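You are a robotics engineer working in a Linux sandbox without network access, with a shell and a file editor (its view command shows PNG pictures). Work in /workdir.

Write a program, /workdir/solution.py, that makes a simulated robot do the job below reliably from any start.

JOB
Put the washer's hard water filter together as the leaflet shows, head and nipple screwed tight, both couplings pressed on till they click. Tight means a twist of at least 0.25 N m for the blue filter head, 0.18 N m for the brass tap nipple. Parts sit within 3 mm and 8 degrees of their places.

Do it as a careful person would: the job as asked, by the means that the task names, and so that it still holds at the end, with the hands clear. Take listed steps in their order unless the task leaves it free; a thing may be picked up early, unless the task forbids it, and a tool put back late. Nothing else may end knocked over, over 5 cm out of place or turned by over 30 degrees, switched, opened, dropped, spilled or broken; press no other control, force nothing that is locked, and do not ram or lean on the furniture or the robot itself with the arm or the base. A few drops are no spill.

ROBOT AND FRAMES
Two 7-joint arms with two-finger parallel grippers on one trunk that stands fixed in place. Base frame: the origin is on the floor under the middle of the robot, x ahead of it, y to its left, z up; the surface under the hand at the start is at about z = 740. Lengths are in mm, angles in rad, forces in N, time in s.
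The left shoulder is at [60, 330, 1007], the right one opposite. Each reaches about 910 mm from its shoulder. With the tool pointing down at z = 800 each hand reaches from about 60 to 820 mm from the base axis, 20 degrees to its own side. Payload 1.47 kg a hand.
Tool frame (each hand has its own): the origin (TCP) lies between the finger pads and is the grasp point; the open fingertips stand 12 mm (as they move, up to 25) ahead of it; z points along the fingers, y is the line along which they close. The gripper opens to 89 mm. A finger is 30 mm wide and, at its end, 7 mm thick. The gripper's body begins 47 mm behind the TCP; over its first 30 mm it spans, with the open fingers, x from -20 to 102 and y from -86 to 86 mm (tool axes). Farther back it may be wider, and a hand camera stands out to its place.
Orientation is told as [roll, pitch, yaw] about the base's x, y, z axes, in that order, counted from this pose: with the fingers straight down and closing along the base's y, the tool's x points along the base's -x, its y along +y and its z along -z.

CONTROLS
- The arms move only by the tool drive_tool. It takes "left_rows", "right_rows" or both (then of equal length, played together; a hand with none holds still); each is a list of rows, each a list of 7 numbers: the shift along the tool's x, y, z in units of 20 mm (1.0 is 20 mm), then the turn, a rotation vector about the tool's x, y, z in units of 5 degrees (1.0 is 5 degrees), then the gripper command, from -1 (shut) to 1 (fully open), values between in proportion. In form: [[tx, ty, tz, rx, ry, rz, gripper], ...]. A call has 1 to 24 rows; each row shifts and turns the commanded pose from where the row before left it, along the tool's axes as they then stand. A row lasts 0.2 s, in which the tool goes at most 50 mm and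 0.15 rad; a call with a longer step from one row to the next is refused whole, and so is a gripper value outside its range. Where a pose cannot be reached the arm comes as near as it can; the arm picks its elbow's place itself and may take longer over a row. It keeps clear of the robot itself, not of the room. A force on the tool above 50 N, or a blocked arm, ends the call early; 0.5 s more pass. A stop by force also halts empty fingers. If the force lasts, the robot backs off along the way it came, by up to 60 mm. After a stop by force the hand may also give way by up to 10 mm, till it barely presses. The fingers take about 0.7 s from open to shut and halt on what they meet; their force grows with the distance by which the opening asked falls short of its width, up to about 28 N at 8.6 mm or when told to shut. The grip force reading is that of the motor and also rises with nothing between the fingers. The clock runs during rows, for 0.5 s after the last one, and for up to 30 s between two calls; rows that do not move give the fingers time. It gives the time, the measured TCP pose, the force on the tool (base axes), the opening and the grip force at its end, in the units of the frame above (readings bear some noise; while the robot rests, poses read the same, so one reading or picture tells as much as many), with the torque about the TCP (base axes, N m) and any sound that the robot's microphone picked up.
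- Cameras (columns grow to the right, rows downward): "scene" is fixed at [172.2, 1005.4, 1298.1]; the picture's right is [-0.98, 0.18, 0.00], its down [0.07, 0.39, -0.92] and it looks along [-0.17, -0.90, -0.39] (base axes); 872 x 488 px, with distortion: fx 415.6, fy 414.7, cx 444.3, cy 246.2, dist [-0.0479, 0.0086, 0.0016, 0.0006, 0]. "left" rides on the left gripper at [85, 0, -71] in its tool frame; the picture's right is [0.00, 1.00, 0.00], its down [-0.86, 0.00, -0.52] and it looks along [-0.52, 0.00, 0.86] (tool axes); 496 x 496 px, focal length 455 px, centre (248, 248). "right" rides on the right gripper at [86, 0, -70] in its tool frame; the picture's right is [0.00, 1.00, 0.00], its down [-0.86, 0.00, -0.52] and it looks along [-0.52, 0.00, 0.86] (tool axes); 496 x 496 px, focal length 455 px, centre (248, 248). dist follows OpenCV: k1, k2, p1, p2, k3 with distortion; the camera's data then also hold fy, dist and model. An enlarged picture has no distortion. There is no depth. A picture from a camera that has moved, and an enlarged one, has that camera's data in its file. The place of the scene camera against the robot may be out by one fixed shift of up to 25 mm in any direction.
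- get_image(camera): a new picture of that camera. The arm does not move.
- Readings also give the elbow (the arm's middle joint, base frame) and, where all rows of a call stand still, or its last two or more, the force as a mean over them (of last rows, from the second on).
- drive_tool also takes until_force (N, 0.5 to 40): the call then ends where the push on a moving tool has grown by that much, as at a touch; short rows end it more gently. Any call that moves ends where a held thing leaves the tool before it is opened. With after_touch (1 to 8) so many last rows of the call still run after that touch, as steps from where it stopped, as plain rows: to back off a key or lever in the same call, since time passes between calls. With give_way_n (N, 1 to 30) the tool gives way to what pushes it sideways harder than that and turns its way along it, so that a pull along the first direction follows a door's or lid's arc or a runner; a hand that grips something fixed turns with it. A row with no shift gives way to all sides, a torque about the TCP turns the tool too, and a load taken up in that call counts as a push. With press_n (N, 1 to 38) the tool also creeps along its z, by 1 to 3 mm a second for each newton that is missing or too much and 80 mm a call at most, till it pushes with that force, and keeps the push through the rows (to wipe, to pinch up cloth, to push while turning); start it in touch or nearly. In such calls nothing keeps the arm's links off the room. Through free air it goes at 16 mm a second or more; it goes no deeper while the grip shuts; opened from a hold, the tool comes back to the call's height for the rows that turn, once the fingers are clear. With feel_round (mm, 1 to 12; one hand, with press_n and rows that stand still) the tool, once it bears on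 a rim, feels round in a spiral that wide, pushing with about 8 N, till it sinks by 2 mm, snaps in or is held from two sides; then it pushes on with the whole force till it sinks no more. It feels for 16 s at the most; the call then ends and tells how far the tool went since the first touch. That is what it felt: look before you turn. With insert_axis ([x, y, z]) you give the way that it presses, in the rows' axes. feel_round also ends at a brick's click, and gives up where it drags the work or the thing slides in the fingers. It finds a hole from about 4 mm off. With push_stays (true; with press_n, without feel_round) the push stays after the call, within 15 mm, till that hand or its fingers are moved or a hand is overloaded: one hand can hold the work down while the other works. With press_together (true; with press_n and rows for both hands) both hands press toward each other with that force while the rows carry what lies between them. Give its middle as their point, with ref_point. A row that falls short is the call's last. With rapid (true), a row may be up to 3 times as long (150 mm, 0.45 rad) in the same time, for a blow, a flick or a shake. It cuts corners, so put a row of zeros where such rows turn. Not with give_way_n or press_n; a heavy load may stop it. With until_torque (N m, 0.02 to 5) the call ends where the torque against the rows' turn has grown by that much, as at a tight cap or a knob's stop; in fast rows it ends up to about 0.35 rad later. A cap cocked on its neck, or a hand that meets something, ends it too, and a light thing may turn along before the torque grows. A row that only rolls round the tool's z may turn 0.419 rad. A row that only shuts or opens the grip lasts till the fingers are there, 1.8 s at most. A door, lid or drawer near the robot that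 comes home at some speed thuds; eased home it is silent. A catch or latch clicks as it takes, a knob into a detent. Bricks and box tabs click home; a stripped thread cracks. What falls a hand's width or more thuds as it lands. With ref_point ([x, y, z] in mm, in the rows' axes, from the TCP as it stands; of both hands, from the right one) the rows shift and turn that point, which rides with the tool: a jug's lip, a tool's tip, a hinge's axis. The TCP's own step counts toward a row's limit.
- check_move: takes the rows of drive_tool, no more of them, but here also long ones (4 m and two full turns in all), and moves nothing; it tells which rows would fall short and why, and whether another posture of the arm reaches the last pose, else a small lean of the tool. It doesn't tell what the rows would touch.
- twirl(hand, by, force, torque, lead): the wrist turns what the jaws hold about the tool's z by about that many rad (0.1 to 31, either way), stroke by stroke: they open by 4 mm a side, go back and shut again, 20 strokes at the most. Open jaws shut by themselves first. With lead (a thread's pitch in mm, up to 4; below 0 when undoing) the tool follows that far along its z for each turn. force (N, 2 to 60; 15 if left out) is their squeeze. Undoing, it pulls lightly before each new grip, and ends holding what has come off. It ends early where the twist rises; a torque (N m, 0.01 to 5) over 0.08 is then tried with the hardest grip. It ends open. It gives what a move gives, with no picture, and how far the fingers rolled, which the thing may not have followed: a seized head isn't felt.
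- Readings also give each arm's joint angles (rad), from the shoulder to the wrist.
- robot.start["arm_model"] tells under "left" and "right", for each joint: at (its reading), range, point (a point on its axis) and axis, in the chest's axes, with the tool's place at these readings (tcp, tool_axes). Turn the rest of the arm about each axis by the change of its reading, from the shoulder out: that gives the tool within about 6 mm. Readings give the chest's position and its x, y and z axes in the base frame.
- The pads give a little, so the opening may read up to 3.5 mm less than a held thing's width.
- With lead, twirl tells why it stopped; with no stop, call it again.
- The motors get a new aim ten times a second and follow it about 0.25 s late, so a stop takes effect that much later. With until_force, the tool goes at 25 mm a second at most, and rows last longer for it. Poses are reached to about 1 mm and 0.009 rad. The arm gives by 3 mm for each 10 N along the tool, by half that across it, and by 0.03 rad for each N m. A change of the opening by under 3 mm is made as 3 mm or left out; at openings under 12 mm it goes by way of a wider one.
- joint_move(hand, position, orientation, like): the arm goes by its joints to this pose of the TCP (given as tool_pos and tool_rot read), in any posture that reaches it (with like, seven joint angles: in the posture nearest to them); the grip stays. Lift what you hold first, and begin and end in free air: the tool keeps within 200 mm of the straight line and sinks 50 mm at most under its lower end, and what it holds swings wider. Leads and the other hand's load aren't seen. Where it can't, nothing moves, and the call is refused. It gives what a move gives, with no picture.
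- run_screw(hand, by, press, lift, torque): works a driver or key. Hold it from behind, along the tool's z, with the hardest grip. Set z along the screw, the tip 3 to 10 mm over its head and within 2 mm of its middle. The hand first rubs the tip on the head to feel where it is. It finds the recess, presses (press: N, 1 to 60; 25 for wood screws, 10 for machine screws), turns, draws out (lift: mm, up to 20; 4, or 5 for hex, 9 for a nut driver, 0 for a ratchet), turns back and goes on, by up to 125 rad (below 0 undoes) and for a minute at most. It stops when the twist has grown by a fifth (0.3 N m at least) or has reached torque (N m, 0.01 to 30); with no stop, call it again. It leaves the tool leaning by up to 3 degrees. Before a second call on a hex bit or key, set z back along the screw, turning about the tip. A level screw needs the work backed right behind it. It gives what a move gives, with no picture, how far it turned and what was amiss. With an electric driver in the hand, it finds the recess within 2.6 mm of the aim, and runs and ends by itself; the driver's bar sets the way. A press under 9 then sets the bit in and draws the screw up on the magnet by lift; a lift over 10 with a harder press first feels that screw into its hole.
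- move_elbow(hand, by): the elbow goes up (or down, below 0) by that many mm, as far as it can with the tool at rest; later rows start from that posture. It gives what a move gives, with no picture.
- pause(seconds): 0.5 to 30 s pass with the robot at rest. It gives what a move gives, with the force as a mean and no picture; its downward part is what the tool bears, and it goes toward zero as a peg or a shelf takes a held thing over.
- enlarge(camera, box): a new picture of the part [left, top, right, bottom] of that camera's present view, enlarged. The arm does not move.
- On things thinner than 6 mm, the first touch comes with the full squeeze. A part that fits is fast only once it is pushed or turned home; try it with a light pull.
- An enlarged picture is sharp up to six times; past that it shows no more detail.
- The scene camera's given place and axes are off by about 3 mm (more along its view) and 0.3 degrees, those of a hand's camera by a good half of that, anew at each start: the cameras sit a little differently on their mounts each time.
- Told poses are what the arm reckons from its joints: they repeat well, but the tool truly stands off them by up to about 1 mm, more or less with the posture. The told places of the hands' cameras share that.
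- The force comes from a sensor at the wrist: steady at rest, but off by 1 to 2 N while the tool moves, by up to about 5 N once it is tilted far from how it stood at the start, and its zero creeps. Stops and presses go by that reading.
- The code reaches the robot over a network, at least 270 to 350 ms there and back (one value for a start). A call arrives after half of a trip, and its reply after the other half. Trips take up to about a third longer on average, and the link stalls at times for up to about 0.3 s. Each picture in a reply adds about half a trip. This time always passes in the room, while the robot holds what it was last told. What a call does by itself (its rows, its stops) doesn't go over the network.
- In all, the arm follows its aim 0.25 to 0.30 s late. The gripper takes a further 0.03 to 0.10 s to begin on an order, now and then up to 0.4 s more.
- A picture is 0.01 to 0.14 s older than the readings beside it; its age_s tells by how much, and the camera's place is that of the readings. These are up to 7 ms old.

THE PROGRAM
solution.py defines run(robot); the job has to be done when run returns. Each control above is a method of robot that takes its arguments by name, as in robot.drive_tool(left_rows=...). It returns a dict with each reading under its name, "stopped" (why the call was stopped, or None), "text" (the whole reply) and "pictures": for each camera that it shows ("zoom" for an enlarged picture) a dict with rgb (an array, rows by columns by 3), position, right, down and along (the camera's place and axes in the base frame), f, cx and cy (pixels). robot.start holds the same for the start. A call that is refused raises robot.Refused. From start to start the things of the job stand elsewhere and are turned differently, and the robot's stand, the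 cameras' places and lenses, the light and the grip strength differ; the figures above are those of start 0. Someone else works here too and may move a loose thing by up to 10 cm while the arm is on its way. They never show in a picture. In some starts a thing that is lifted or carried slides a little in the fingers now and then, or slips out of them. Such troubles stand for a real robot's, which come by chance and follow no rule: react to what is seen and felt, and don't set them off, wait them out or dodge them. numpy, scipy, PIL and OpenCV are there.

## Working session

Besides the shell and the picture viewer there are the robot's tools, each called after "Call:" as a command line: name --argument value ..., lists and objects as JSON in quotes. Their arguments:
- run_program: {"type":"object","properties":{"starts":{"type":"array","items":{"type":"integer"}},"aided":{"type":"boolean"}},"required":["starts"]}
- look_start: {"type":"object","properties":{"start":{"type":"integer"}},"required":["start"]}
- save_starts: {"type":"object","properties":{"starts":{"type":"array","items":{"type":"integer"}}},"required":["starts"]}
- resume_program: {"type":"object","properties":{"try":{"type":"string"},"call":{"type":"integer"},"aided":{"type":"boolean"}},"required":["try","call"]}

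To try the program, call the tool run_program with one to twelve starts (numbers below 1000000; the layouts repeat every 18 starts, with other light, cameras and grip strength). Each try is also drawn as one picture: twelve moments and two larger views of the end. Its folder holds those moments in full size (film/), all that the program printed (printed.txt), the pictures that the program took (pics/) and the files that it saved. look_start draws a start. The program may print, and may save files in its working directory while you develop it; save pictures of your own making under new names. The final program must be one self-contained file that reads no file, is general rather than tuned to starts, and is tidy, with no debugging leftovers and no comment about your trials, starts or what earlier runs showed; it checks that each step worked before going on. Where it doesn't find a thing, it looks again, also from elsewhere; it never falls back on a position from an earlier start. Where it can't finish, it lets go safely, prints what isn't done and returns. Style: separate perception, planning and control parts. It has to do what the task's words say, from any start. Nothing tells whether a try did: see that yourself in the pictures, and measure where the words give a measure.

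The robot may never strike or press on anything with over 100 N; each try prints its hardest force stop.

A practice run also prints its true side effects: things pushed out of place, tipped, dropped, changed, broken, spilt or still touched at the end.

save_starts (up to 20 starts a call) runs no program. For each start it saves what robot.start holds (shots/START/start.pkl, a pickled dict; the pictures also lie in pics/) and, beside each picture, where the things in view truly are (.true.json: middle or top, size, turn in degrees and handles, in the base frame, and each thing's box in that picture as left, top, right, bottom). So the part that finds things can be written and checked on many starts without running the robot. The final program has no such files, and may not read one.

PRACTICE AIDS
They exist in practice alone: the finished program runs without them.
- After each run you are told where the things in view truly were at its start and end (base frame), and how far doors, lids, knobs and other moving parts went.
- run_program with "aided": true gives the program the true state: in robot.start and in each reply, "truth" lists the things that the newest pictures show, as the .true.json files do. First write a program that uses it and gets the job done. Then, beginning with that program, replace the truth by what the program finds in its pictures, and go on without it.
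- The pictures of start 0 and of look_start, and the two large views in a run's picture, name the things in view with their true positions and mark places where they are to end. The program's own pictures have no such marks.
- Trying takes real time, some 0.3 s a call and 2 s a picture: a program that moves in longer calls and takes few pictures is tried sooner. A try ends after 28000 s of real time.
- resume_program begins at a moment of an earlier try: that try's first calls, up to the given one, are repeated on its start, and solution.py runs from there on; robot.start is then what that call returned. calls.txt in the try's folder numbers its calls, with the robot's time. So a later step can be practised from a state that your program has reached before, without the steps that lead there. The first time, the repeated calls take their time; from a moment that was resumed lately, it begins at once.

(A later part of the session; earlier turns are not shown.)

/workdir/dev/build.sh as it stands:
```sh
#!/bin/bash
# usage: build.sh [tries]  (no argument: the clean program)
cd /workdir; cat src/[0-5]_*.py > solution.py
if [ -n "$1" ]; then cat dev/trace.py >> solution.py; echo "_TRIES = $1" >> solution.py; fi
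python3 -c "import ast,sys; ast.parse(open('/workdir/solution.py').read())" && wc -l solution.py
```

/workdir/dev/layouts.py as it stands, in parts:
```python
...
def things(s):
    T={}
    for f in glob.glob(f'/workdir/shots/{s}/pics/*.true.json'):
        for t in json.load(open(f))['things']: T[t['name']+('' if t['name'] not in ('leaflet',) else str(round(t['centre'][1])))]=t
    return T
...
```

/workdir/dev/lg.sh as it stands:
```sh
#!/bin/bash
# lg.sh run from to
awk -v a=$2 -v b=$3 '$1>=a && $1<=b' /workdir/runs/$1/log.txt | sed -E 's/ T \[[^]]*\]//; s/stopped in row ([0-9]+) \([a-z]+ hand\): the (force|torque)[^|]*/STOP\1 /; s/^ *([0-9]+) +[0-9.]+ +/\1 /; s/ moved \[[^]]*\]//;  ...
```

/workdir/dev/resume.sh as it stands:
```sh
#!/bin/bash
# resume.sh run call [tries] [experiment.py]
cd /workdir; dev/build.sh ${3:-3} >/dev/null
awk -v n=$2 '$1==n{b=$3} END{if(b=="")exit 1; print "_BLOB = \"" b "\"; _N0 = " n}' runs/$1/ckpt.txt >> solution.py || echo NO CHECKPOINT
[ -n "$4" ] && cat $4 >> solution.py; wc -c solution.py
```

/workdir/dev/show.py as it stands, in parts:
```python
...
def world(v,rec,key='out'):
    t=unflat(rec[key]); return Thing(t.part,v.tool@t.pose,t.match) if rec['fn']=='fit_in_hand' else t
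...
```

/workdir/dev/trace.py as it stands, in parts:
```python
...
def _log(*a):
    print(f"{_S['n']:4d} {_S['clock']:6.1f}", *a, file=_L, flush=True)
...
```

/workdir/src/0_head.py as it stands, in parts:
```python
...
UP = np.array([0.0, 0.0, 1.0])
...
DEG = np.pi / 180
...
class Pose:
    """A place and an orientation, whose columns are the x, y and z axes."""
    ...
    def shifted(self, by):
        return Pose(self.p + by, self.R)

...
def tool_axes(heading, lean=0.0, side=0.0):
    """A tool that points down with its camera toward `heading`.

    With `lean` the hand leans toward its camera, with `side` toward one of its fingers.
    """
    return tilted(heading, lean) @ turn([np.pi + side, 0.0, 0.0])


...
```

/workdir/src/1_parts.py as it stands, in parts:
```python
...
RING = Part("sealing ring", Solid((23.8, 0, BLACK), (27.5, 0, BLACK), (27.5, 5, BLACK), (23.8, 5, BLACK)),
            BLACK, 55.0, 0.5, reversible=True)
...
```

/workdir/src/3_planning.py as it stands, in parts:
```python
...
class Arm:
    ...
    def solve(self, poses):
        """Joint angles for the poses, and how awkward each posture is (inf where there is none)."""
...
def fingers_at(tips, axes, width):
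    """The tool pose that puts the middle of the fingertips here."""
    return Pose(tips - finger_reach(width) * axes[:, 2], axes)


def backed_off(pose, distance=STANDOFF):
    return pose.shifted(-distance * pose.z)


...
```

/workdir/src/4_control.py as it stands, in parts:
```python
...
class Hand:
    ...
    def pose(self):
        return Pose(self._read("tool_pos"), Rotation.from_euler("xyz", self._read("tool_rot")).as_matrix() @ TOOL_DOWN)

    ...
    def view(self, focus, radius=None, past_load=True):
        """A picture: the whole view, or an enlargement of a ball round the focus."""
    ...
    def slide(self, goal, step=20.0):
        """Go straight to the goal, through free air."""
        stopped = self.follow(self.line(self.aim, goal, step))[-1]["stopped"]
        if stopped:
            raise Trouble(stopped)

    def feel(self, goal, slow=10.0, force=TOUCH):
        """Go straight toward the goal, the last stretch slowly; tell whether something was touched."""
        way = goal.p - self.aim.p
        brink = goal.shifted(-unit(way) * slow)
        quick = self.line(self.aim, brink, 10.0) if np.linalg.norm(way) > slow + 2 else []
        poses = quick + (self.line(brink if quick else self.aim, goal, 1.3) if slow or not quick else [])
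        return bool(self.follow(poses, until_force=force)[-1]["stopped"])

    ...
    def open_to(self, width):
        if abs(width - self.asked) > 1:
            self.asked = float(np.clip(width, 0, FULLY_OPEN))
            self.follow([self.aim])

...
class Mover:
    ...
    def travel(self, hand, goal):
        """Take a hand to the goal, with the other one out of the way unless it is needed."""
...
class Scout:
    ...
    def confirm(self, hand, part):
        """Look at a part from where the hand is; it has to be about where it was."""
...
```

```bash
cd /workdir && cat src/3_planning.py
```

```text
# =====================================================================================
# Planning
# =====================================================================================

HEADINGS = np.arange(0, 360, 15) * DEG
LEANS = np.array([0, -6, 6, -12, 12, -18, 18]) * DEG
FINGER_HALF_WIDTH = 15.0
STANDOFF = 75.0  # how far back along its fingers a hand waits before it closes in
HOVER = 62.0  # how far over its seat a held part waits
HOLD_OPENING = 78.0
ARMS_APART = 20.0
MIDFIELD = np.array([470.0, -100.0, TABLE])


class Arm:
    """The kinematics of one arm, for many poses at once, with its elbow up."""

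    WRIST_REACH = 641.0
    FREE = [0, 1, 3, 4, 5]

    def __init__(self, model, chest):
        self.at, self.limits = np.array(model["at"]), np.array(model["range"])
        self.points, self.axes = chest.apply(model["point"]), unit(model["axis"]) @ chest.R.T
        self.tool = chest @ Pose(np.array(model["tcp"]), Rotation.from_matrix(np.transpose(model["tool_axes"])).as_matrix())
        self.shoulder = self.points[0]
        place, heading = ((260, 530, 1080), -50) if self.shoulder[1] > 0 else ((280, -365, 1080), 80)
        self.parking = Pose(np.array(place, float), tool_axes(heading * DEG))
        self.parked = self.solve([self.parking])[0]

    def forward(self, angles):
        """The tool's places and axes, and a point on each joint's axis with that axis."""
        count = len(angles)
        turns = turn((self.axes * (angles - self.at)[..., None]).reshape(-1, 3)).reshape(count, 7, 3, 3)
        rotation, shift = np.tile(np.eye(3), (count, 1, 1)), np.zeros((count, 3))
        points, axes = np.empty((count, 7, 3)), np.empty((count, 7, 3))
        for i in range(7):
            points[:, i], axes[:, i] = rotation @ self.points[i] + shift, rotation @ self.axes[i]
            rotation = rotation @ turns[:, i]
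            shift = points[:, i] - rotation @ self.points[i]
        return shift + rotation @ self.tool.p, rotation @ self.tool.R, points, axes

    def solve(self, poses):
        """Joint angles for the poses, and how awkward each posture is (inf where there is none)."""
        places, goals = np.array([pose.p for pose in poses]), np.array([pose.R for pose in poses])
        outward = places - 247 * goals[..., 2] - self.shoulder
        angles = np.tile([0.0, 0.2, 0.0, 1.7, 0.0, 1.2, 0.0], (len(poses), 1))
        angles[:, 0] = self.axes[0, 2] * np.arctan2(outward[:, 1], outward[:, 0])
        for _ in range(18):
            tips, frames, points, axes = self.forward(angles)
            error = np.hstack([(places - tips) / 300, goals[..., 2] - frames[..., 2]])
            slopes = np.concatenate([np.cross(axes, tips[:, None] - points) / 300,
                                     np.cross(axes, frames[:, None, :, 2])], 2)[:, self.FREE]
            step = np.linalg.solve(slopes @ slopes.transpose(0, 2, 1) + 1e-3 * np.eye(5), slopes @ error[..., None])[..., 0]
            angles[:, self.FREE] += step * 0.5 / np.maximum(np.abs(step).max(1, keepdims=True), 0.5)
        tips, frames, points, _ = self.forward(angles)
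        across = np.einsum("nij,ni->nj", frames, goals[..., 0])
        angles[:, 6] = wrap(np.sign(self.axes[6] @ self.tool.z) * np.arctan2(across[:, 1], across[:, 0]))
        spare = np.minimum(angles - self.limits[:, 0], self.limits[:, 1] - angles).min(1)
        stretch = np.linalg.norm(points[:, 5] - self.shoulder, axis=1)
        cost = (2 * ramp(spare, 0.5, 0.1) + 3 * ramp(stretch, 590, self.WRIST_REACH) + 3 * ramp(stretch, 280, 180)
                + 5 * ramp(angles[:, 5], 0.7, 0.3) + ramp(np.abs(angles[:, 4]), 0.8, 1.8))
        possible = ((np.linalg.norm(places - tips, axis=1) < 2) & (np.linalg.norm(error, axis=1) < 0.02) & (spare > 0.12)
                    & (stretch < self.WRIST_REACH) & (angles[:, 5] > 0.3))
        return angles, np.where(possible, cost, np.inf)


def spread_over(*spans, spacing=17.0):
    """Points on the faces of a box."""
    grids = [np.linspace(low, high, max(2, int(abs(high - low) / spacing) + 2)) for low, high in spans]
    return [point for point in product(*grids) if any(v in span for v, span in zip(point, spans))]


@lru_cache(maxsize=100)
def hand_points(opening):
    """Points on the fingers, and on the rest of the hand with its camera, in the tool frame."""
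    tip, inner = finger_reach(opening), opening / 2
    finger = (spread_over((-15, 15), (inner, inner + 7), (tip, tip - 11))
              + spread_over((-15, 15), (inner + 13, inner + 14), (tip - 11, tip - 37)))
    link = [point for x in (-12, 12) for point in np.linspace((x, inner + 22, tip - 34), (x, 53 + 0.4 * opening, -35 - 0.35 * opening), 4)]
    camera = [(x, y, z) for x, z in ((74, -79), (99, -64), (111, -84), (86, -98), (92, -81), (62, -106), (45, -117))
              for y in (-14, 0, 14)]
    body = (spread_over((-22, 28), (-53, 53), (-45, -100)) + spread_over((-38, 38), (-50, 50), (-110, -180), spacing=25.0)
            + spread_over((-57, -40), (-25, 25), (-80, -118), spacing=25.0))
    mirror = np.array([1, -1, 1])
    return np.vstack([finger, finger * mirror]), np.vstack([link, link * mirror, camera, body])


def outline_points(part):
    """Points on a part's outside, in its own frame."""
    if part is BOWL:
        return np.vstack([part.shape.rim[::8], outline_points(FLANGE) + UP * (NECK_TOP - 3)])
    return np.concatenate([Solid.around(radius, height, HEADINGS[::2]) for radius, height in part.shape.corners])


@dataclass
class World:
    """What is believed: the room, the loose things and what has been fitted so far."""

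    room: Room = field(default_factory=Room)
    things: dict = field(default_factory=dict)
    fitted: dict = field(default_factory=dict)  # the height of each fitted part's origin
    fast: set = field(default_factory=set)  # the parts that were felt to get tight or heard to click
    last_seen: dict = field(default_factory=dict)
    rest: np.ndarray = None  # where the ring's wooden rest stands
    station: np.ndarray = None  # where the bowl was found to be well placed

    def forget(self, part):
        self.last_seen[part] = self.things.pop(part).middle

    def seat(self, part, height):
        """The part upright at this height over its place in the filter."""
        bowl = self.things[BOWL].pose
        aside = SPIGOT_PLACE if part in (GREY_COUPLING, SPIGOT) else 0.0
        return Thing(part, bowl @ Pose(np.array([aside, 0.0, height]), np.eye(3)))

    def landmark(self, part=None):
        """What shows best where this part's seat is."""
        if part is GREY_COUPLING:
            return self.seat(SPIGOT, BASE_HEIGHT)
        for top in (NIPPLE, HEAD):
            if top in self.fitted:
                return self.seat(top, self.fitted[top])
        return self.seat(ROD, ROD_HEIGHT)

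    def posts_of(self, thing, ignore=()):
        """Upright cylinders (x, y, radius, top) that contain the thing."""
        shape = thing.part.shape
        if thing.part is not BOWL:
            ends = [thing.pose.p + thing.pose.z * shape.height * k for k in (0.25, 0.75)]
            lying = np.hypot(*thing.pose.z[:2])
            top = thing.middle[2] + shape.height / 2 * abs(thing.pose.z[2]) + shape.radius * lying
            return [(*end[:2], shape.radius + 3 * lying, top) for end in ends]
        spans = [(x, 31.0, BASE_HEIGHT) for x in (-5.0, 20.0, 45.0)] + [(0.0, 28.0, NECK_TOP), (SPIGOT_PLACE, 7.0, SPIGOT_TOP)]
        spans += [(SPIGOT_PLACE * (part is GREY_COUPLING), part.shape.radius, height + part.shape.height)
                  for part, height in self.fitted.items() if part not in ignore]
        return [(*thing.pose.apply([x, 0, 0])[:2], radius, TABLE + top) for x, radius, top in spans]

    def posts(self, ignore=()):
        posts = [post for part, thing in self.things.items() if part not in ignore for post in self.posts_of(thing, ignore)]
        if BOWL not in self.things and BOWL in self.last_seen:
            posts.append((*self.last_seen[BOWL][:2], 130.0, TABLE + 185))
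        if self.rest is not None and RING not in ignore:
            posts.append((*self.rest[:2], REST_RADIUS, TABLE + REST_HEIGHT))
        return np.array(posts + self.room.clutter).reshape(-1, 4)

    def room_at(self, places, ignore=()):
        """How much bare table there is round each place."""
        posts = self.posts(ignore)
        gaps = np.linalg.norm(places[:, None, :2] - posts[:, :2], axis=2) - posts[:, 2]
        return np.minimum(gaps.min(1, initial=np.inf), self.room.inset(places) - 15)


@dataclass(frozen=True)
class Grasp:
    """Where a hand takes a thing, and how the thing then sits in its tool frame."""

    hand: object
    pose: Pose
    load: Thing
    width: float
    cost: float

    @property
    def opening(self):
        return self.width + (24.0 if self.load.part is BOWL else 18.0)


def fingers_at(tips, axes, width):
    """The tool pose that puts the middle of the fingertips here."""
    return Pose(tips - finger_reach(width) * axes[:, 2], axes)


def backed_off(pose, distance=STANDOFF):
    return pose.shifted(-distance * pose.z)


def top_grasps(hand, thing, lean, higher=0.0):
    """Grasps of an upright thing from above, with the hand leaning so far toward its camera."""
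    part = thing.part
    upright = thing.pose if part is BOWL else Pose(thing.pose.p, np.eye(3))
    rise, aside = (6.0, 9.0 * np.sign(lean)) if part is RING else (9.0, 0.0)  # the flat ring goes by the pads' low corner
    for heading in HEADINGS:
        axes = tool_axes(heading, lean)
        tips = upright.p + UP * (part.tips + higher + rise * abs(np.sin(lean))) - aside * axes[:, 0]
        pose = fingers_at(tips, axes, part.width)
        load = Thing(part, pose.inverse() @ upright)
        swing = abs(load.pose.R[0, 0]) if part is BOWL else 0.0
        yield Grasp(hand, pose, load, part.width, 0.45 * abs(lean) / DEG + swing)


def side_grasps(hand, thing, leans, side=0.0):
    """Grasps across a lying thing, with the hand leaning toward its top and by `side` round its axis."""
    part, heading = thing.part, thing.heading
    lying = Pose(thing.pose.p, tilted(heading, thing.tilt))
    for lean, camera_low in product(leans, (True, False)):
        axes = tool_axes(heading, lean) if camera_low else tool_axes(heading + np.pi, -lean)
        half_edge = FINGER_HALF_WIDTH * (level(heading) * np.cos(lean) - UP * np.sin(lean))
        rise = TABLE + 2.0 + 22 * abs(side) + max(-2 * half_edge[2], 0.0) - lying.p[2]
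        corner = lying.p + UP * rise + level(heading) * (1.5 - rise * lying.z[2]) / np.sin(thing.tilt)
        load = fingers_at(corner + half_edge, axes, part.girth).inverse() @ lying
        yield Grasp(hand, lying.rolled(side) @ load.inverse(), Thing(part, load), part.girth, 0.4 * abs(side) / DEG)


def cheapest(options, costs, what):
    if not len(options) or not np.isfinite(np.min(costs)):
        raise NoWay(f"no way to {what}")
    return options[int(np.argmin(costs))]


class Planner:
    """Chooses poses and routes that the arms reach and that keep clear of everything."""

    def __init__(self, world, hands):
        self.world, self.hands = world, hands
        self.dead_ends = []  # hands and poses to which no route was found

    @staticmethod
    def _balls(places, frames, joints):
        """Centres and radii of balls that contain an arm; the last three contain its hand."""
        chain = [joints[:, 0], joints[:, 3], joints[:, 5], places - 247 * frames[..., 2], places - 170 * frames[..., 2]]
        centres = [start + k * (end - start) for start, end, count in zip(chain, chain[1:], (4, 6, 2, 2))
                   for k in np.arange(1, count + 1) / count]
        centres += [places + frames @ point for point in ([0, 0, -100], [0, 0, -30], [85, 0, -85])]
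        return np.stack(centres, 1), np.repeat([65.0, 62.0, 52.0, 42.0, 62.0, 35.0], (4, 6, 2, 2, 2, 1))

    def clearance(self, hand, angles, opening, poses=None, load=None, ignore=(), landing=False):
        """The least gap round hand, load and arm in each posture.

        Goal `poses` count on the other arm being parked. In a `landing` fingers and load may come to the table.
        """
        other = next(h for h in self.hands if h is not hand)
        places, frames, joints, _ = hand.arm.forward(angles)
        if poses is not None:
            places, frames = np.array([pose.p for pose in poses]), np.array([pose.R for pose in poses])
        fingers, body = hand_points(round(opening))
        carried = load.pose.apply(outline_points(load.part)) if load else np.zeros((0, 3))
        points = places[:, None] + np.vstack([body, fingers, carried]) @ frames.transpose(0, 2, 1)
        centres, radii = self._balls(places, frames, joints)
        its_centres, its_radii = self._balls(*other.arm.forward(other.joints[None] if poses is None else other.arm.parked)[:3])
        between = np.linalg.norm(centres[:, :, None] - its_centres, axis=3) - radii[:, None] - its_radii
        centres, radii = centres[:, :-3], radii[:-3]
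        gaps = [points[:, :len(body) if landing else None, 2] - TABLE, self.world.room.clearance(points),
                centres[..., 2] - TABLE - radii, self.world.room.clearance(centres) - radii, between.min(2) - ARMS_APART]
        lowest = points[..., 2].min(0)
        for x, y, radius, top in self.world.posts(ignore):
            low = points[:, lowest < top + 40]
            beside, above = np.hypot(low[..., 0] - x, low[..., 1] - y) - radius, low[..., 2] - top
            gaps.append(np.where((beside > 0) & (above > 0), np.hypot(beside, above), np.maximum(beside, above)))
            beside, above = np.hypot(centres[..., 0] - x, centres[..., 1] - y), np.maximum(centres[..., 2] - top, 0)
            gaps.append(np.hypot(beside, above) - radii - radius)
        return np.min([gap.min(1, initial=np.inf) for gap in gaps], 0)

    def rate(self, hand, poses, opening, least=3.0, **surroundings):
        """How awkward each pose is for the hand: inf where it is out of reach or has too little room."""
        angles, costs = hand.arm.solve(poses)
        places, frames = np.array([pose.p for pose in poses]), np.array([pose.R for pose in poses])
        costs += 6 * ramp(-np.sign(hand.arm.shoulder[1]) * places[:, 1], 180, 380)
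        for end in (pose for its_hand, pose in self.dead_ends if its_hand is hand):
            costs += 25 * ((np.linalg.norm(places - end.p, axis=1) < 40) & (np.sum(frames * end.R, (1, 2)) > 2.6))
        some = np.flatnonzero(np.isfinite(costs))
        if len(some):
            gaps = self.clearance(hand, angles[some], opening, [poses[i] for i in some], **surroundings)
            costs[some] += np.where(gaps < least, np.inf, 12 * np.exp(-np.maximum(gaps, 0) / 11))
        return costs

    def rate_landings(self, hand, poses, opening, ignore=(), load=None):
        """As `rate`, for poses to which the hand comes along its fingers."""
        costs = self.rate(hand, poses, opening, ignore=ignore, load=load, landing=True)
        for distance, least in ((STANDOFF / 2, 3.0), (STANDOFF, 8.0)):
            some = np.flatnonzero(np.isfinite(costs))
            if len(some):
                standoffs = [backed_off(poses[i], distance) for i in some]
                costs[some] += 0.3 * self.rate(hand, standoffs, opening, least, ignore=ignore)
        return costs

    def ranked(self, grasps):
        """Those of the grasps that can be made, the easiest first."""
        rated = []
        for hand in self.hands:
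            own = [grasp for grasp in grasps if grasp.hand is hand]
            if own:
                costs = self.rate_landings(hand, [grasp.pose for grasp in own], own[0].opening, [own[0].load.part])
                rated += [replace(g, cost=g.cost + c) for g, c in zip(own, costs) if np.isfinite(g.cost + c)]
        return sorted(rated, key=lambda grasp: grasp.cost)

    # Fitting parts

    def seatings(self, hand, step, load, width):
        """Tool poses that hold the load on the rim of its seat, and how awkward each is."""
        mouth, depth = self.world.seat(step.part, step.mouth).pose, step.mouth - (step.home if step.clicks else step.lodged)
        poses = [mouth.rolled(heading) @ load.pose.inverse() for heading in HEADINGS]
        ignore = [step.part] if step.part is GREY_COUPLING else [step.part, BOWL]
        costs = self.rate(hand, [pose.shifted(-depth * UP) for pose in poses], width + 12, ignore=ignore, landing=True)
        costs += 0.3 * self.rate(hand, [pose.shifted(HOVER * UP) for pose in poses], width + 12, ignore=ignore)
        over_all = max(HOVER, 210 - step.mouth) if YELLOW_COUPLING in self.world.fitted else HOVER
        return poses, costs + 0.5 * hand.arm.solve([pose.shifted(over_all * UP) for pose in poses])[1]

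    def grasp_to_fit(self, thing, step):
        """The best grasp of an upright part with which it can also be fitted, or None."""
        grasps = []
        for hand, lean in product(self.hands, LEANS):
            own = list(top_grasps(hand, thing, lean))
            onward = self.seatings(hand, step, own[0].load, thing.part.width)[1].min()
            grasps += [replace(grasp, cost=grasp.cost + onward) for grasp in own if np.isfinite(onward)]
        return next(iter(self.ranked(grasps)), None)

    def grasp_on_seat(self, step, seen):
        """The best grasp of a part on its seat; one that tilts is taken at the ends of its level diameter."""
        upright = Thing(step.part, Pose(seen.pose.p, np.eye(3)))
        grasps, costs = [], []
        for hand, lean in product(self.hands, LEANS if step.clicks else (0.0,)):
            own = list(top_grasps(hand, upright, lean))
            ignore = [step.part] if step.part is GREY_COUPLING else [BOWL]
            ratings = self.rate_landings(hand, [grasp.pose for grasp in own], own[0].opening - 6, ignore)
            grasps += own
            costs += [grasp.cost + rating + 100 * abs(grasp.pose.R[:, 1] @ seen.pose.z) for grasp, rating in zip(own, ratings)]
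        return cheapest(grasps, costs, f"take hold of the {step.part.name}")

    def fingertips_at(self, tips, opening):
        """A hand and its pose, pointing down, with the middle of its fingertips here."""
        poses = [fingers_at(tips, tool_axes(heading), opening) for heading in HEADINGS]
        costs = [self.rate_landings(hand, poses, opening, [BOWL]) for hand in self.hands]
        return cheapest(list(product(self.hands, poses)), np.concatenate(costs), "reach the top of the filter")

    # Moving things about on the table

    def _places(self, spacing):
        places = np.array(list(product(np.arange(300, 680, spacing), np.arange(-420, 200, spacing), [TABLE])))
        return places[self.world.room.inset(places) > 55]

    def free_spots(self, hand, part, near, count):
        """Roomy places on the table that the hand reaches with ease, not too far from here."""
        places = self._places(20.0)
        room = self.world.room_at(places, [part])
        reach = np.linalg.norm((places - hand.arm.shoulder)[:, :2], axis=1)
        costs = (0.06 * np.linalg.norm(places - near, axis=1) + 0.2 * np.maximum(np.abs(reach - 470) - 60, 0)
                 - np.minimum(room, 90) + 0.4 * np.maximum(170 - self.world.room.inset(places), 0))
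        if BOWL in self.world.things:
            costs += 0.5 * np.maximum(190 - np.linalg.norm(places - self.world.things[BOWL].pose.p, axis=1), 0)
        spots = []
        for i in np.argsort(costs):
            if room[i] > part.shape.radius + 20 and len(spots) < count and all(level_distance(places[i], s) > 70 for s in spots):
                spots.append(places[i])
        return spots

    def _landings(self, hand, load, opening, goals_for):
        goals, costs = goals_for(hand)
        poses = [goal.pose @ load.pose.inverse() for goal in goals]
        return goals, (costs + self.rate_landings(hand, poses, opening, [load.part], load) if goals else costs)

    def _best_move(self, grasps, goals_for, what):
        """The best of the grasps for reaching one of the goals, which `goals_for` lists with their costs."""
        goals_for = lru_cache(goals_for)
        costs = [grasp.cost + self._landings(grasp.hand, grasp.load, grasp.opening, goals_for)[1].min(initial=np.inf)
                 for grasp in grasps]
        return cheapest([replace(grasp, cost=cost) for grasp, cost in zip(grasps, costs)], costs, what), goals_for

    def landing(self, hand, goals_for):
        """The best of the goals for what the hand holds, as it holds it."""
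        return cheapest(*self._landings(hand, hand.load, hand.opening + 18, goals_for), f"put the {hand.load.part.name} down")

    def _resting_goals(self, hand, part, near, tilts):
        ways = list(product(enumerate(self.free_spots(hand, part, at_height(near, TABLE), 5)), HEADINGS[::2], tilts))
        return ([resting(part, spot, heading, tilt) for (_, spot), heading, tilt in ways],
                np.array([0.5 * rank + 8 * (tilt - tilts[0]) for (rank, _), _, tilt in ways]))

    def stand_up(self, thing):
        """How to take a lying thing and set it on its foot; let go a little aslant, it rights itself."""
        leans = np.arange(25, 61, 5) * DEG
        grasps = self.ranked([grasp for hand in self.hands for grasp in side_grasps(hand, thing, leans)])
        return self._best_move(grasps[:7], lambda hand: self._resting_goals(hand, thing.part, thing.middle, (6 * DEG, 14 * DEG)),
                               f"stand the {thing.part.name} up")

    def shift(self, thing):
        """How to bring a thing, as it rests, to where there is more room to handle it."""
        lying = thing.tilt > 30 * DEG

        def goals_for(hand):
            goals, costs = self._resting_goals(hand, thing.part, MIDFIELD, (thing.tilt * lying,))
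            if lying and goals:
                onward = [list(side_grasps(hand, goal, [50 * DEG]))[1] for goal in goals]
                costs = costs + self.rate_landings(hand, [g.pose for g in onward], onward[0].opening, [thing.part])
            return goals, costs

        if lying:
            grasps = [g for hand, side in product(self.hands, (0, -10, 10, -18, 18))
                      for g in side_grasps(hand, thing, np.arange(-30, 31, 10) * DEG, side * DEG)]
        else:
            grasps = [g for hand in self.hands for lean in (0, -10, 10, -20) for g in top_grasps(hand, thing, lean * DEG)]
        return self._best_move(self.ranked(grasps)[:3], goals_for, f"shift the {thing.part.name}")

    def prepare(self, thing):
        """How to make a thing fit to be taken: stand it up if it lies and that is easy enough, else shift it."""
        moves, costs = [], []
        for plan, detour in ((self.stand_up, 0.0), (self.shift, 14.0))[thing.tilt < 30 * DEG:]:
            if min(costs, default=np.inf) > detour:
                with suppress(NoWay):
                    moves.append(plan(thing))
                    costs.append(moves[-1][0].cost + detour)
        return cheapest(moves, costs, f"handle the {thing.part.name}")

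    def put_aside(self, hand):
        """Where to set down what the hand holds, in the attitude in which it is held."""
        held = Thing(hand.load.part, hand.pose @ hand.load.pose)
        tilts = (held.tilt,) if held.tilt > 30 * DEG else (0.0,)
        return self.landing(hand, lambda _: self._resting_goals(hand, held.part, held.middle, tilts))

    # The bowl's station

    @staticmethod
    def hold_pose(bowl):
        """Where the left hand pinches the base, leaning in over the spigot."""
        axes = tool_axes(heading_of(bowl.R[:, 0]), 37 * DEG)
        return fingers_at(bowl.apply([55.0, 0.0, 2.0]) - FINGER_HALF_WIDTH * axes[:, 0], axes, 2 * BASE_HALF_WIDTH)

    def rate_stations(self, bowls):
        """How awkward the job would be with the bowl at each of these poses."""
        left = self.hands[0]
        gone = [BOWL] + [step.part for step in LEAFLET[:4]] + [HEAD]
        costs = self.rate_landings(left, [self.hold_pose(bowl) for bowl in bowls], HOLD_OPENING, gone)
        costs += np.array([4 * abs(wrap(heading_of(bowl.R[:, 0]) - 80 * DEG)) ** 2 for bowl in bowls])
        for hand, height in zip(self.hands, (220.0, 290.0)):
            away = [heading_of(bowl.p - hand.arm.shoulder) for bowl in bowls]
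            costs += hand.arm.solve([Pose(bowl.p + height * UP, tool_axes(h)) for bowl, h in zip(bowls, away)])[1]
            costs += [3 * ramp(level_distance(bowl.p, hand.arm.shoulder), 540, 660) for bowl in bowls]
        axis, toe = (self.world.room_at(np.array([bowl.apply([x, 0, 0]) for bowl in bowls]), [BOWL]) for x in (0, 45))
        return np.where(np.minimum(axis, toe) < 42, np.inf, costs + 8 * ramp(axis, 105, 45) ** 2 + 2 * ramp(toe, 70, 40))

    def move_to_station(self):
        """How to bring the bowl to where both hands can work on it; None if it is well placed."""
        bowl = self.world.things[BOWL]
        places = self._places(20.0)
        places = places[(self.world.room_at(places, [BOWL]) > 42) & (places[:, 1] > -220)]
        stations = [Pose(place, tilted(heading * DEG)) for place in places for heading in (55, 75, 95)]
        costs = self.rate_stations([bowl.pose] + stations)
        if costs[0] < costs.min() + 3:
            return None
        costs = costs[1:] + 0.004 * np.array([level_distance(station.p, bowl.pose.p) for station in stations])
        best = np.argsort(costs)[:25]
        higher = 24.0 if HEAD in self.world.fast else 0.0
        grasps = self.ranked([g for hand, lean in product(self.hands, (0, -8, 8)) for g in top_grasps(hand, bowl, lean * DEG, higher)])
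        return self._best_move(grasps[:14], lambda _: ([Thing(BOWL, stations[i]) for i in best], costs[best]), "move the bowl")

    def screwing_grip(self, hand, point):
        """The roll of a grip at this point on the filter from which the wrist turns freely both ways."""
        grips = [Pose(point, tool_axes(heading)) for heading in HEADINGS]
        costs = self.rate(hand, grips, 66, ignore=[BOWL]) + 2 * np.abs(hand.arm.solve(grips)[0][:, 6])
        return cheapest(grips, costs, "turn the part")

    # Looking and travelling

    def viewpoint(self, hands, target, distance, slope, heading):
        """A hand and its pose to see the target from this far, as nearly as may be from this side."""
        options, costs = [], []
        for hand in hands:
            mount = hand.lens.mount
            frames = [tool_axes(heading + offset, np.arccos(-mount.z[0]) - slope) for offset in HEADINGS]
            poses = [Pose(target - axes @ (mount.p + distance * mount.z), axes) for axes in frames]
            options += [(hand, pose) for pose in poses]
            costs += list(self.rate(hand, poses, hand.opening, 20.0) + 6 * np.abs(wrap(HEADINGS)))
        return cheapest(options, costs, "get a view")

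    def opposite_views(self, hand, point):
        """Four poses over a point: from two opposite sides, each near and far."""
        rounds = [[Pose(point + UP * height, tool_axes(heading + side)) for side, height in
                   ((0, 110), (0, 35), (np.pi, 35), (np.pi, 110))] for heading in HEADINGS]
        costs = self.rate(hand, sum(rounds, []), hand.opening, 10.0).reshape(-1, 4).sum(1)
        return cheapest(rounds, costs, "look at the bowl from both sides")

    def _leg_is_clear(self, hand, start, end):
        """Whether the straight way between two postures has room, and more of it far from its ends."""
        angles = np.linspace(start, end, 8 + int(12 * np.abs(end - start).max()))
        places, frames = hand.arm.forward(angles)[:2]
        astray = np.linalg.norm(np.cross(places - places[0], unit(places[-1] - places[0])), axis=1).max()
        if astray > 180 or places[:, 2].min() < min(places[[0, -1], 2]) - 40:
            return False
        gaps = self.clearance(hand, angles, hand.opening, load=hand.load, ignore=[hand.load.part] if hand.load else ())
        sweep = level_distance(places[0], places[-1]) + 100 * np.linalg.norm(turn_between(frames[0], frames[-1]))
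        growth = np.linspace(0, 0.1 * sweep, len(gaps))
        return (gaps >= np.minimum(np.minimum(gaps[0] + growth, gaps[-1] + growth[::-1]) - 3, 22)).all()

    def routes(self, hand, goal):
        """Clear routes to the goal, the shortest first, as lists of (pose, joint angles)."""
        def above(pose):
            outward = at_height(pose.p - hand.arm.shoulder, 0.0)
            ways = [UP, UP - 0.45 * unit(outward)][:1 + (np.linalg.norm(outward) > 590)]
            return [pose.shifted(way * (z - pose.p[2])) for z in (835, 875, 925, 985, 1050) if z > pose.p[2] + 10 for way in ways]

        side = np.sign(hand.arm.shoulder[1])
        hubs = [Pose(np.array([x, y * side, 1060.0]), tool_axes(heading))
                for x, y in ((300, 365), (430, 200), (450, 0))
                for heading in (heading_of(hand.pose.R[:, 0]), heading_of(goal.R[:, 0]), -0.3 * side)]
        poses, stages = [hand.pose, goal], []
        for stage in (above(hand.pose), hubs, above(goal)):
            stages.append([()] + [(len(poses) + i,) for i in range(len(stage))])
            poses += stage
        angles, costs = hand.arm.solve(poses)
        angles[0], costs[0] = hand.joints, 0.0
        ways = [(0, *sum(stops, ()), 1) for stops in product(*stages)]
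        ways = [way for way in ways if np.isfinite(costs[list(way)]).all()]
        is_clear = lru_cache(None)(lambda start, end: self._leg_is_clear(hand, angles[start], angles[end]))
        for way in sorted(ways, key=lambda way: (0.4 + np.linalg.norm(np.diff(angles[list(way)], axis=0), axis=1)).sum()):
            if is_clear(*way[-2:]) and all(is_clear(*leg) for leg in zip(way, way[1:])):
                yield [(poses[i], angles[i]) for i in way[1:]]
```

```bash
cd /workdir && cat > /tmp/x0.py <<'EOF'
def _patch(job):
    for h in job.planner.hands:
        place, heading = ((260, 530, 1080), -50) if h.side=="left" else ((280, -365, 1080), 80)
        h.arm.parking = Pose(np.array(place, float), tool_axes(heading * DEG)); h.arm.parked = h.arm.solve([h.arm.parking])[0]
    job.scout.sides=cycle((70 * DEG, 100 * DEG, 50 * DEG))
EOF
cat /tmp/x0.py > /tmp/x2.py; cat >> /tmp/x2.py <<'EOF'
def _EXP(job):
    _patch(job)
    hand=job.worker.left; t=job.world.things[RING]
    hand.open_to(66)
    axes=tool_axes(63*DEG); pose=fingers_at(t.pose.p+0.5*UP,axes,55)
    job.mover.travel(hand,backed_off(pose))
    for deep,w in ((3.5,53.6),(3.5,52.5),(3.5,50),(3.5,44),(1.5,52.5),(0,52.5),(0,30)):
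        t=job.scout.confirm(hand,RING); pose=fingers_at(t.pose.p-deep*UP,axes,w)
        hand.slide(backed_off(pose,20)); hand.feel(pose,5.0,5.0)
        hand.open_to(59); hand.open_to(w); _log("deep",deep,"w",w,"grip",hand.link.reading["left_gripper_force"])
        hand.slide(hand.aim.shifted(UP*20),10.); hand.view(t.middle+10*UP,45); _log("truth",_S["truth"].get(RING) and (_S["truth"][RING]["centre"],_S["truth"][RING]["tilt"]),hand.link.reading["left_gripper_force"])
        hand.slide(hand.aim.shifted(-UP*19),10.); hand.open_to(66); hand.slide(backed_off(pose))
EOF
dev/resume.sh 024_start32 141 3 /tmp/x2.py
```

```text
115766 solution.py
```

Call:
resume_program --try "024_start32" --call 141 --aided true

```text
start 32: the program ran to its end; ended at 379 s after 72 calls; force stops 0; side effects: none; picture: runs/027_start32/film.png
truly, at the start (base frame, mm): clear filter bowl middle [363.0, -96.0, 791.0], turned -15.0 degrees; steel strainer middle [439.0, -242.0, 746.0], turned -74.0 degrees; white pleated cartridge middle [355.0, -5.0, 758.0], turned 7.0 degrees; green divider middle [508.0, -163.0, 746.0], turned -20.0 degrees; orange descaler cartridge middle [482.0, -54.0, 753.0], turned -169.0 degrees; black sealing ring middle [630.0, 86.0, 755.0], turned -117.0 degrees; red screen washer middle [582.0, -204.0, 747.0], turned -148.0 degrees; blue filter head middle [627.0, -280.0, 755.0], turned -86.0 degrees; brass tap nipple middle [608.0, -106.0, 754.0], turned -15.0 degrees; yellow hose coupling middle [335.0, -396.0, 752.0], turned -118.0 degrees; grey hose coupling middle [370.0, -199.0, 752.0], turned 150.0 degrees; wooden ring rest middle [630.0, 86.0, 746.0], turned -117.0 degrees
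truly, at the end (base frame, mm): clear filter bowl middle [448.0, 100.0, 791.0], turned 75.0 degrees; steel strainer middle [443.0, 81.0, 758.0], turned -73.0 degrees; white pleated cartridge middle [443.0, 80.0, 782.0], turned 3.0 degrees; orange descaler cartridge middle [443.0, 80.0, 825.0], turned -170.0 degrees; black sealing ring middle [640.0, 82.0, 755.0], turned -118.0 degrees; blue filter head middle [627.0, -280.0, 755.0], turned -86.0 degrees; brass tap nipple middle [608.0, -106.0, 754.0], turned -15.0 degrees; yellow hose coupling middle [335.0, -396.0, 752.0], turned -118.0 degrees; grey hose coupling middle [370.0, -199.0, 752.0], turned 150.0 degrees; wooden ring rest middle [635.0, 85.0, 746.0], turned -117.0 degrees; leaflet middle [811.0, -72.0, 873.0], turned -94.0 degrees; white guide roller middle [590.0, 420.0, 748.0], turned -90.0 degrees; wing nut middle [702.0, 435.0, 750.0], turned -75.0 degrees; black spacer middle [645.0, 465.0, 749.0], turned -90.0 degrees; white guide roller middle [590.0, 470.0, 748.0], turned -90.0 degrees; orange fibre washer middle [780.0, 478.0, 756.0], turned -90.0 degrees
```

```bash
cd /workdir && W=150 dev/lg.sh 027_start32 141 220 | grep -v "^.* L rows[0-9]* g66"; python3 dev/show.py 027_start32 3 5 7 9 11 13 15 -n -s 350
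```

```text
143 L joint [628.7, 89.7, 850.5] h63 l0 dq0.02 F [0.1, -0.2, 0.1] o 65.9 
144 recheck p1 sealing ring m0.84 at [629.6 86.7 755.5] tilt 0.0 h0 err [-0.4 0.7 0.5] true tilt 0
147 L rows1 g59 [629.4, 86.9, 771.7] h63 l0 F [0.3, -0.1, 0.3] o 58.9 
148 L rows1 g54 [629.4, 86.9, 771.7] h63 l0 F [0.3, -0.1, 0.2] o 54.4 
148 deep 3.5 w 53.6 grip 0.7
149 L rows3 g54 [629.1, 86.8, 791.9] h63 l0 F [-0.1, -0.1, -0.2] o 54.4 
150 truth ([629.0, 86.0, 776.0], 0) 0.7
151 L rows2 g54 [629.4, 86.7, 772.5] h63 l0 F [0.2, -0.2, 0.3] o 54.4 
154 recheck p3 sealing ring m0.83 at [627.9 87.1 755.5] tilt 0.0 h0 err [-1.1 0.1 0.5] true tilt 0
157 L rows1 g59 [628.2, 87.1, 772.3] h63 l0 F [0.1, 0.2, 0.3] o 59.2 
158 L rows1 g52 [628.2, 87.1, 772.4] h63 l0 F [0.0, 0.2, 0.5] o 52.5 
158 deep 3.5 w 52.5 grip 0.9
159 L rows3 g52 [628.0, 86.9, 792.4] h63 l0 F [0.4, 0.0, -0.1] o 52.5 
160 truth ([628.0, 87.0, 768.0], 0) 0.6
161 L rows2 g52 [629.1, 86.6, 779.4] h63 l0 F [-2.8, 1.3, 10.4] o 53.1 
164 recheck p5 sealing ring m0.82 at [628. 87. 755.5] tilt 0.0 h0 err [-1. 1. 0.5] true tilt 0
167 L rows1 g59 [628.1, 87.0, 772.8] h63 l0 F [0.1, -0.1, 0.4] o 59.2 
168 L rows1 g50 [628.2, 87.0, 772.9] h63 l0 F [0.1, 0.0, 0.6] o 50.9 
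168 deep 3.5 w 50 grip 0.4
169 L rows3 g50 [628.0, 87.0, 792.4] h63 l0 F [0.0, 0.0, 0.2] o 49.9 
170 truth ([627.0, 88.0, 755.0], 0) 0.1
171 L rows2 g50 [630.3, 86.0, 780.3] h63 l0 F [-0.2, 0.2, 9.3] o 49.9 
174 recheck p7 sealing ring m0.82 at [626.8 87.9 755.5] tilt 0.0 h0 err [-1.2 0.9 0.5] true tilt 0
177 L rows1 g59 [627.8, 87.7, 774.0] h63 l0 F [0.3, 0.0, 0.4] o 58.9 
178 L rows1 g44 [627.8, 87.7, 774.1] h63 l0 F [0.2, -0.1, 0.6] o 44.0 
178 deep 3.5 w 44 grip 0.5
179 L rows3 g44 [627.2, 88.1, 793.8] h63 l0 F [0.1, 0.1, -0.1] o 43.5 
180 truth ([626.0, 88.0, 755.0], 0) 0.1
181 L rows2 g44 [628.6, 87.2, 781.3] h63 l0 F [-2.9, 1.3, 10.5] o 44.5 
184 recheck p9 sealing ring m0.83 at [626.6 87.6 755.5] tilt 0.0 h0 err [-1.4 0.6 0.5] true tilt 0
187 L rows1 g59 [626.4, 87.6, 773.5] h63 l0 F [0.1, 0.0, 0.3] o 58.9 
188 L rows1 g52 [626.4, 87.6, 773.5] h63 l0 F [0.0, 0.0, 0.2] o 53.1 
188 deep 1.5 w 52.5 grip 0.6
189 L rows3 g52 [626.5, 87.4, 793.8] h63 l0 F [0.1, -0.1, -0.1] o 52.8 
190 truth ([626.0, 88.0, 755.0], 0) 0.1
191 L rows2 g52 [628.6, 86.7, 779.6] h63 l0 F [0.3, 1.1, 8.4] o 53.1 
194 recheck p11 sealing ring m0.84 at [626.6 87.8 755.5] tilt 0.0 h0 err [-1.4 0.8 0.5] true tilt 0
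197 L rows1 g59 [627.4, 87.4, 775.0] h63 l0 F [-0.1, 0.0, 0.1] o 59.2 
198 L rows1 g52 [627.1, 88.1, 775.1] h63 l0 F [0.2, 0.1, 0.1] o 52.5 
198 deep 0 w 52.5 grip 0.5
199 L rows3 g52 [626.9, 87.8, 794.6] h63 l0 F [0.2, 0.1, 0.0] o 52.0 
200 truth ([626.0, 88.0, 755.0], 0) 0.1
201 L rows2 g52 [628.1, 87.4, 779.9] h63 l0 F [-2.2, 0.8, 6.4] o 52.8 
204 recheck p13 sealing ring m0.84 at [626.3 88.1 755.5] tilt 0.0 h0 err [-0.7 1.1 0.5] true tilt 0
207 L rows1 g59 [626.8, 87.8, 778.5] h63 l0 F [0.1, 0.2, 0.1] o 59.2 
208 L rows1 g30 [626.6, 87.8, 778.3] h63 l0 F [0.2, 0.2, 0.2] o 30.1 
208 deep 0 w 30 grip 0.0
209 L rows3 g30 [626.1, 87.8, 797.4] h63 l0 F [0.1, 0.2, -0.1] o 30.1 
210 truth ([639.0, 82.0, 755.0], 0) 0.0
211 L rows2 g30 [626.1, 87.9, 778.8] h63 l0 F [0.0, 0.0, 0.2] o 30.1 
213 END 4 cpu 2
```

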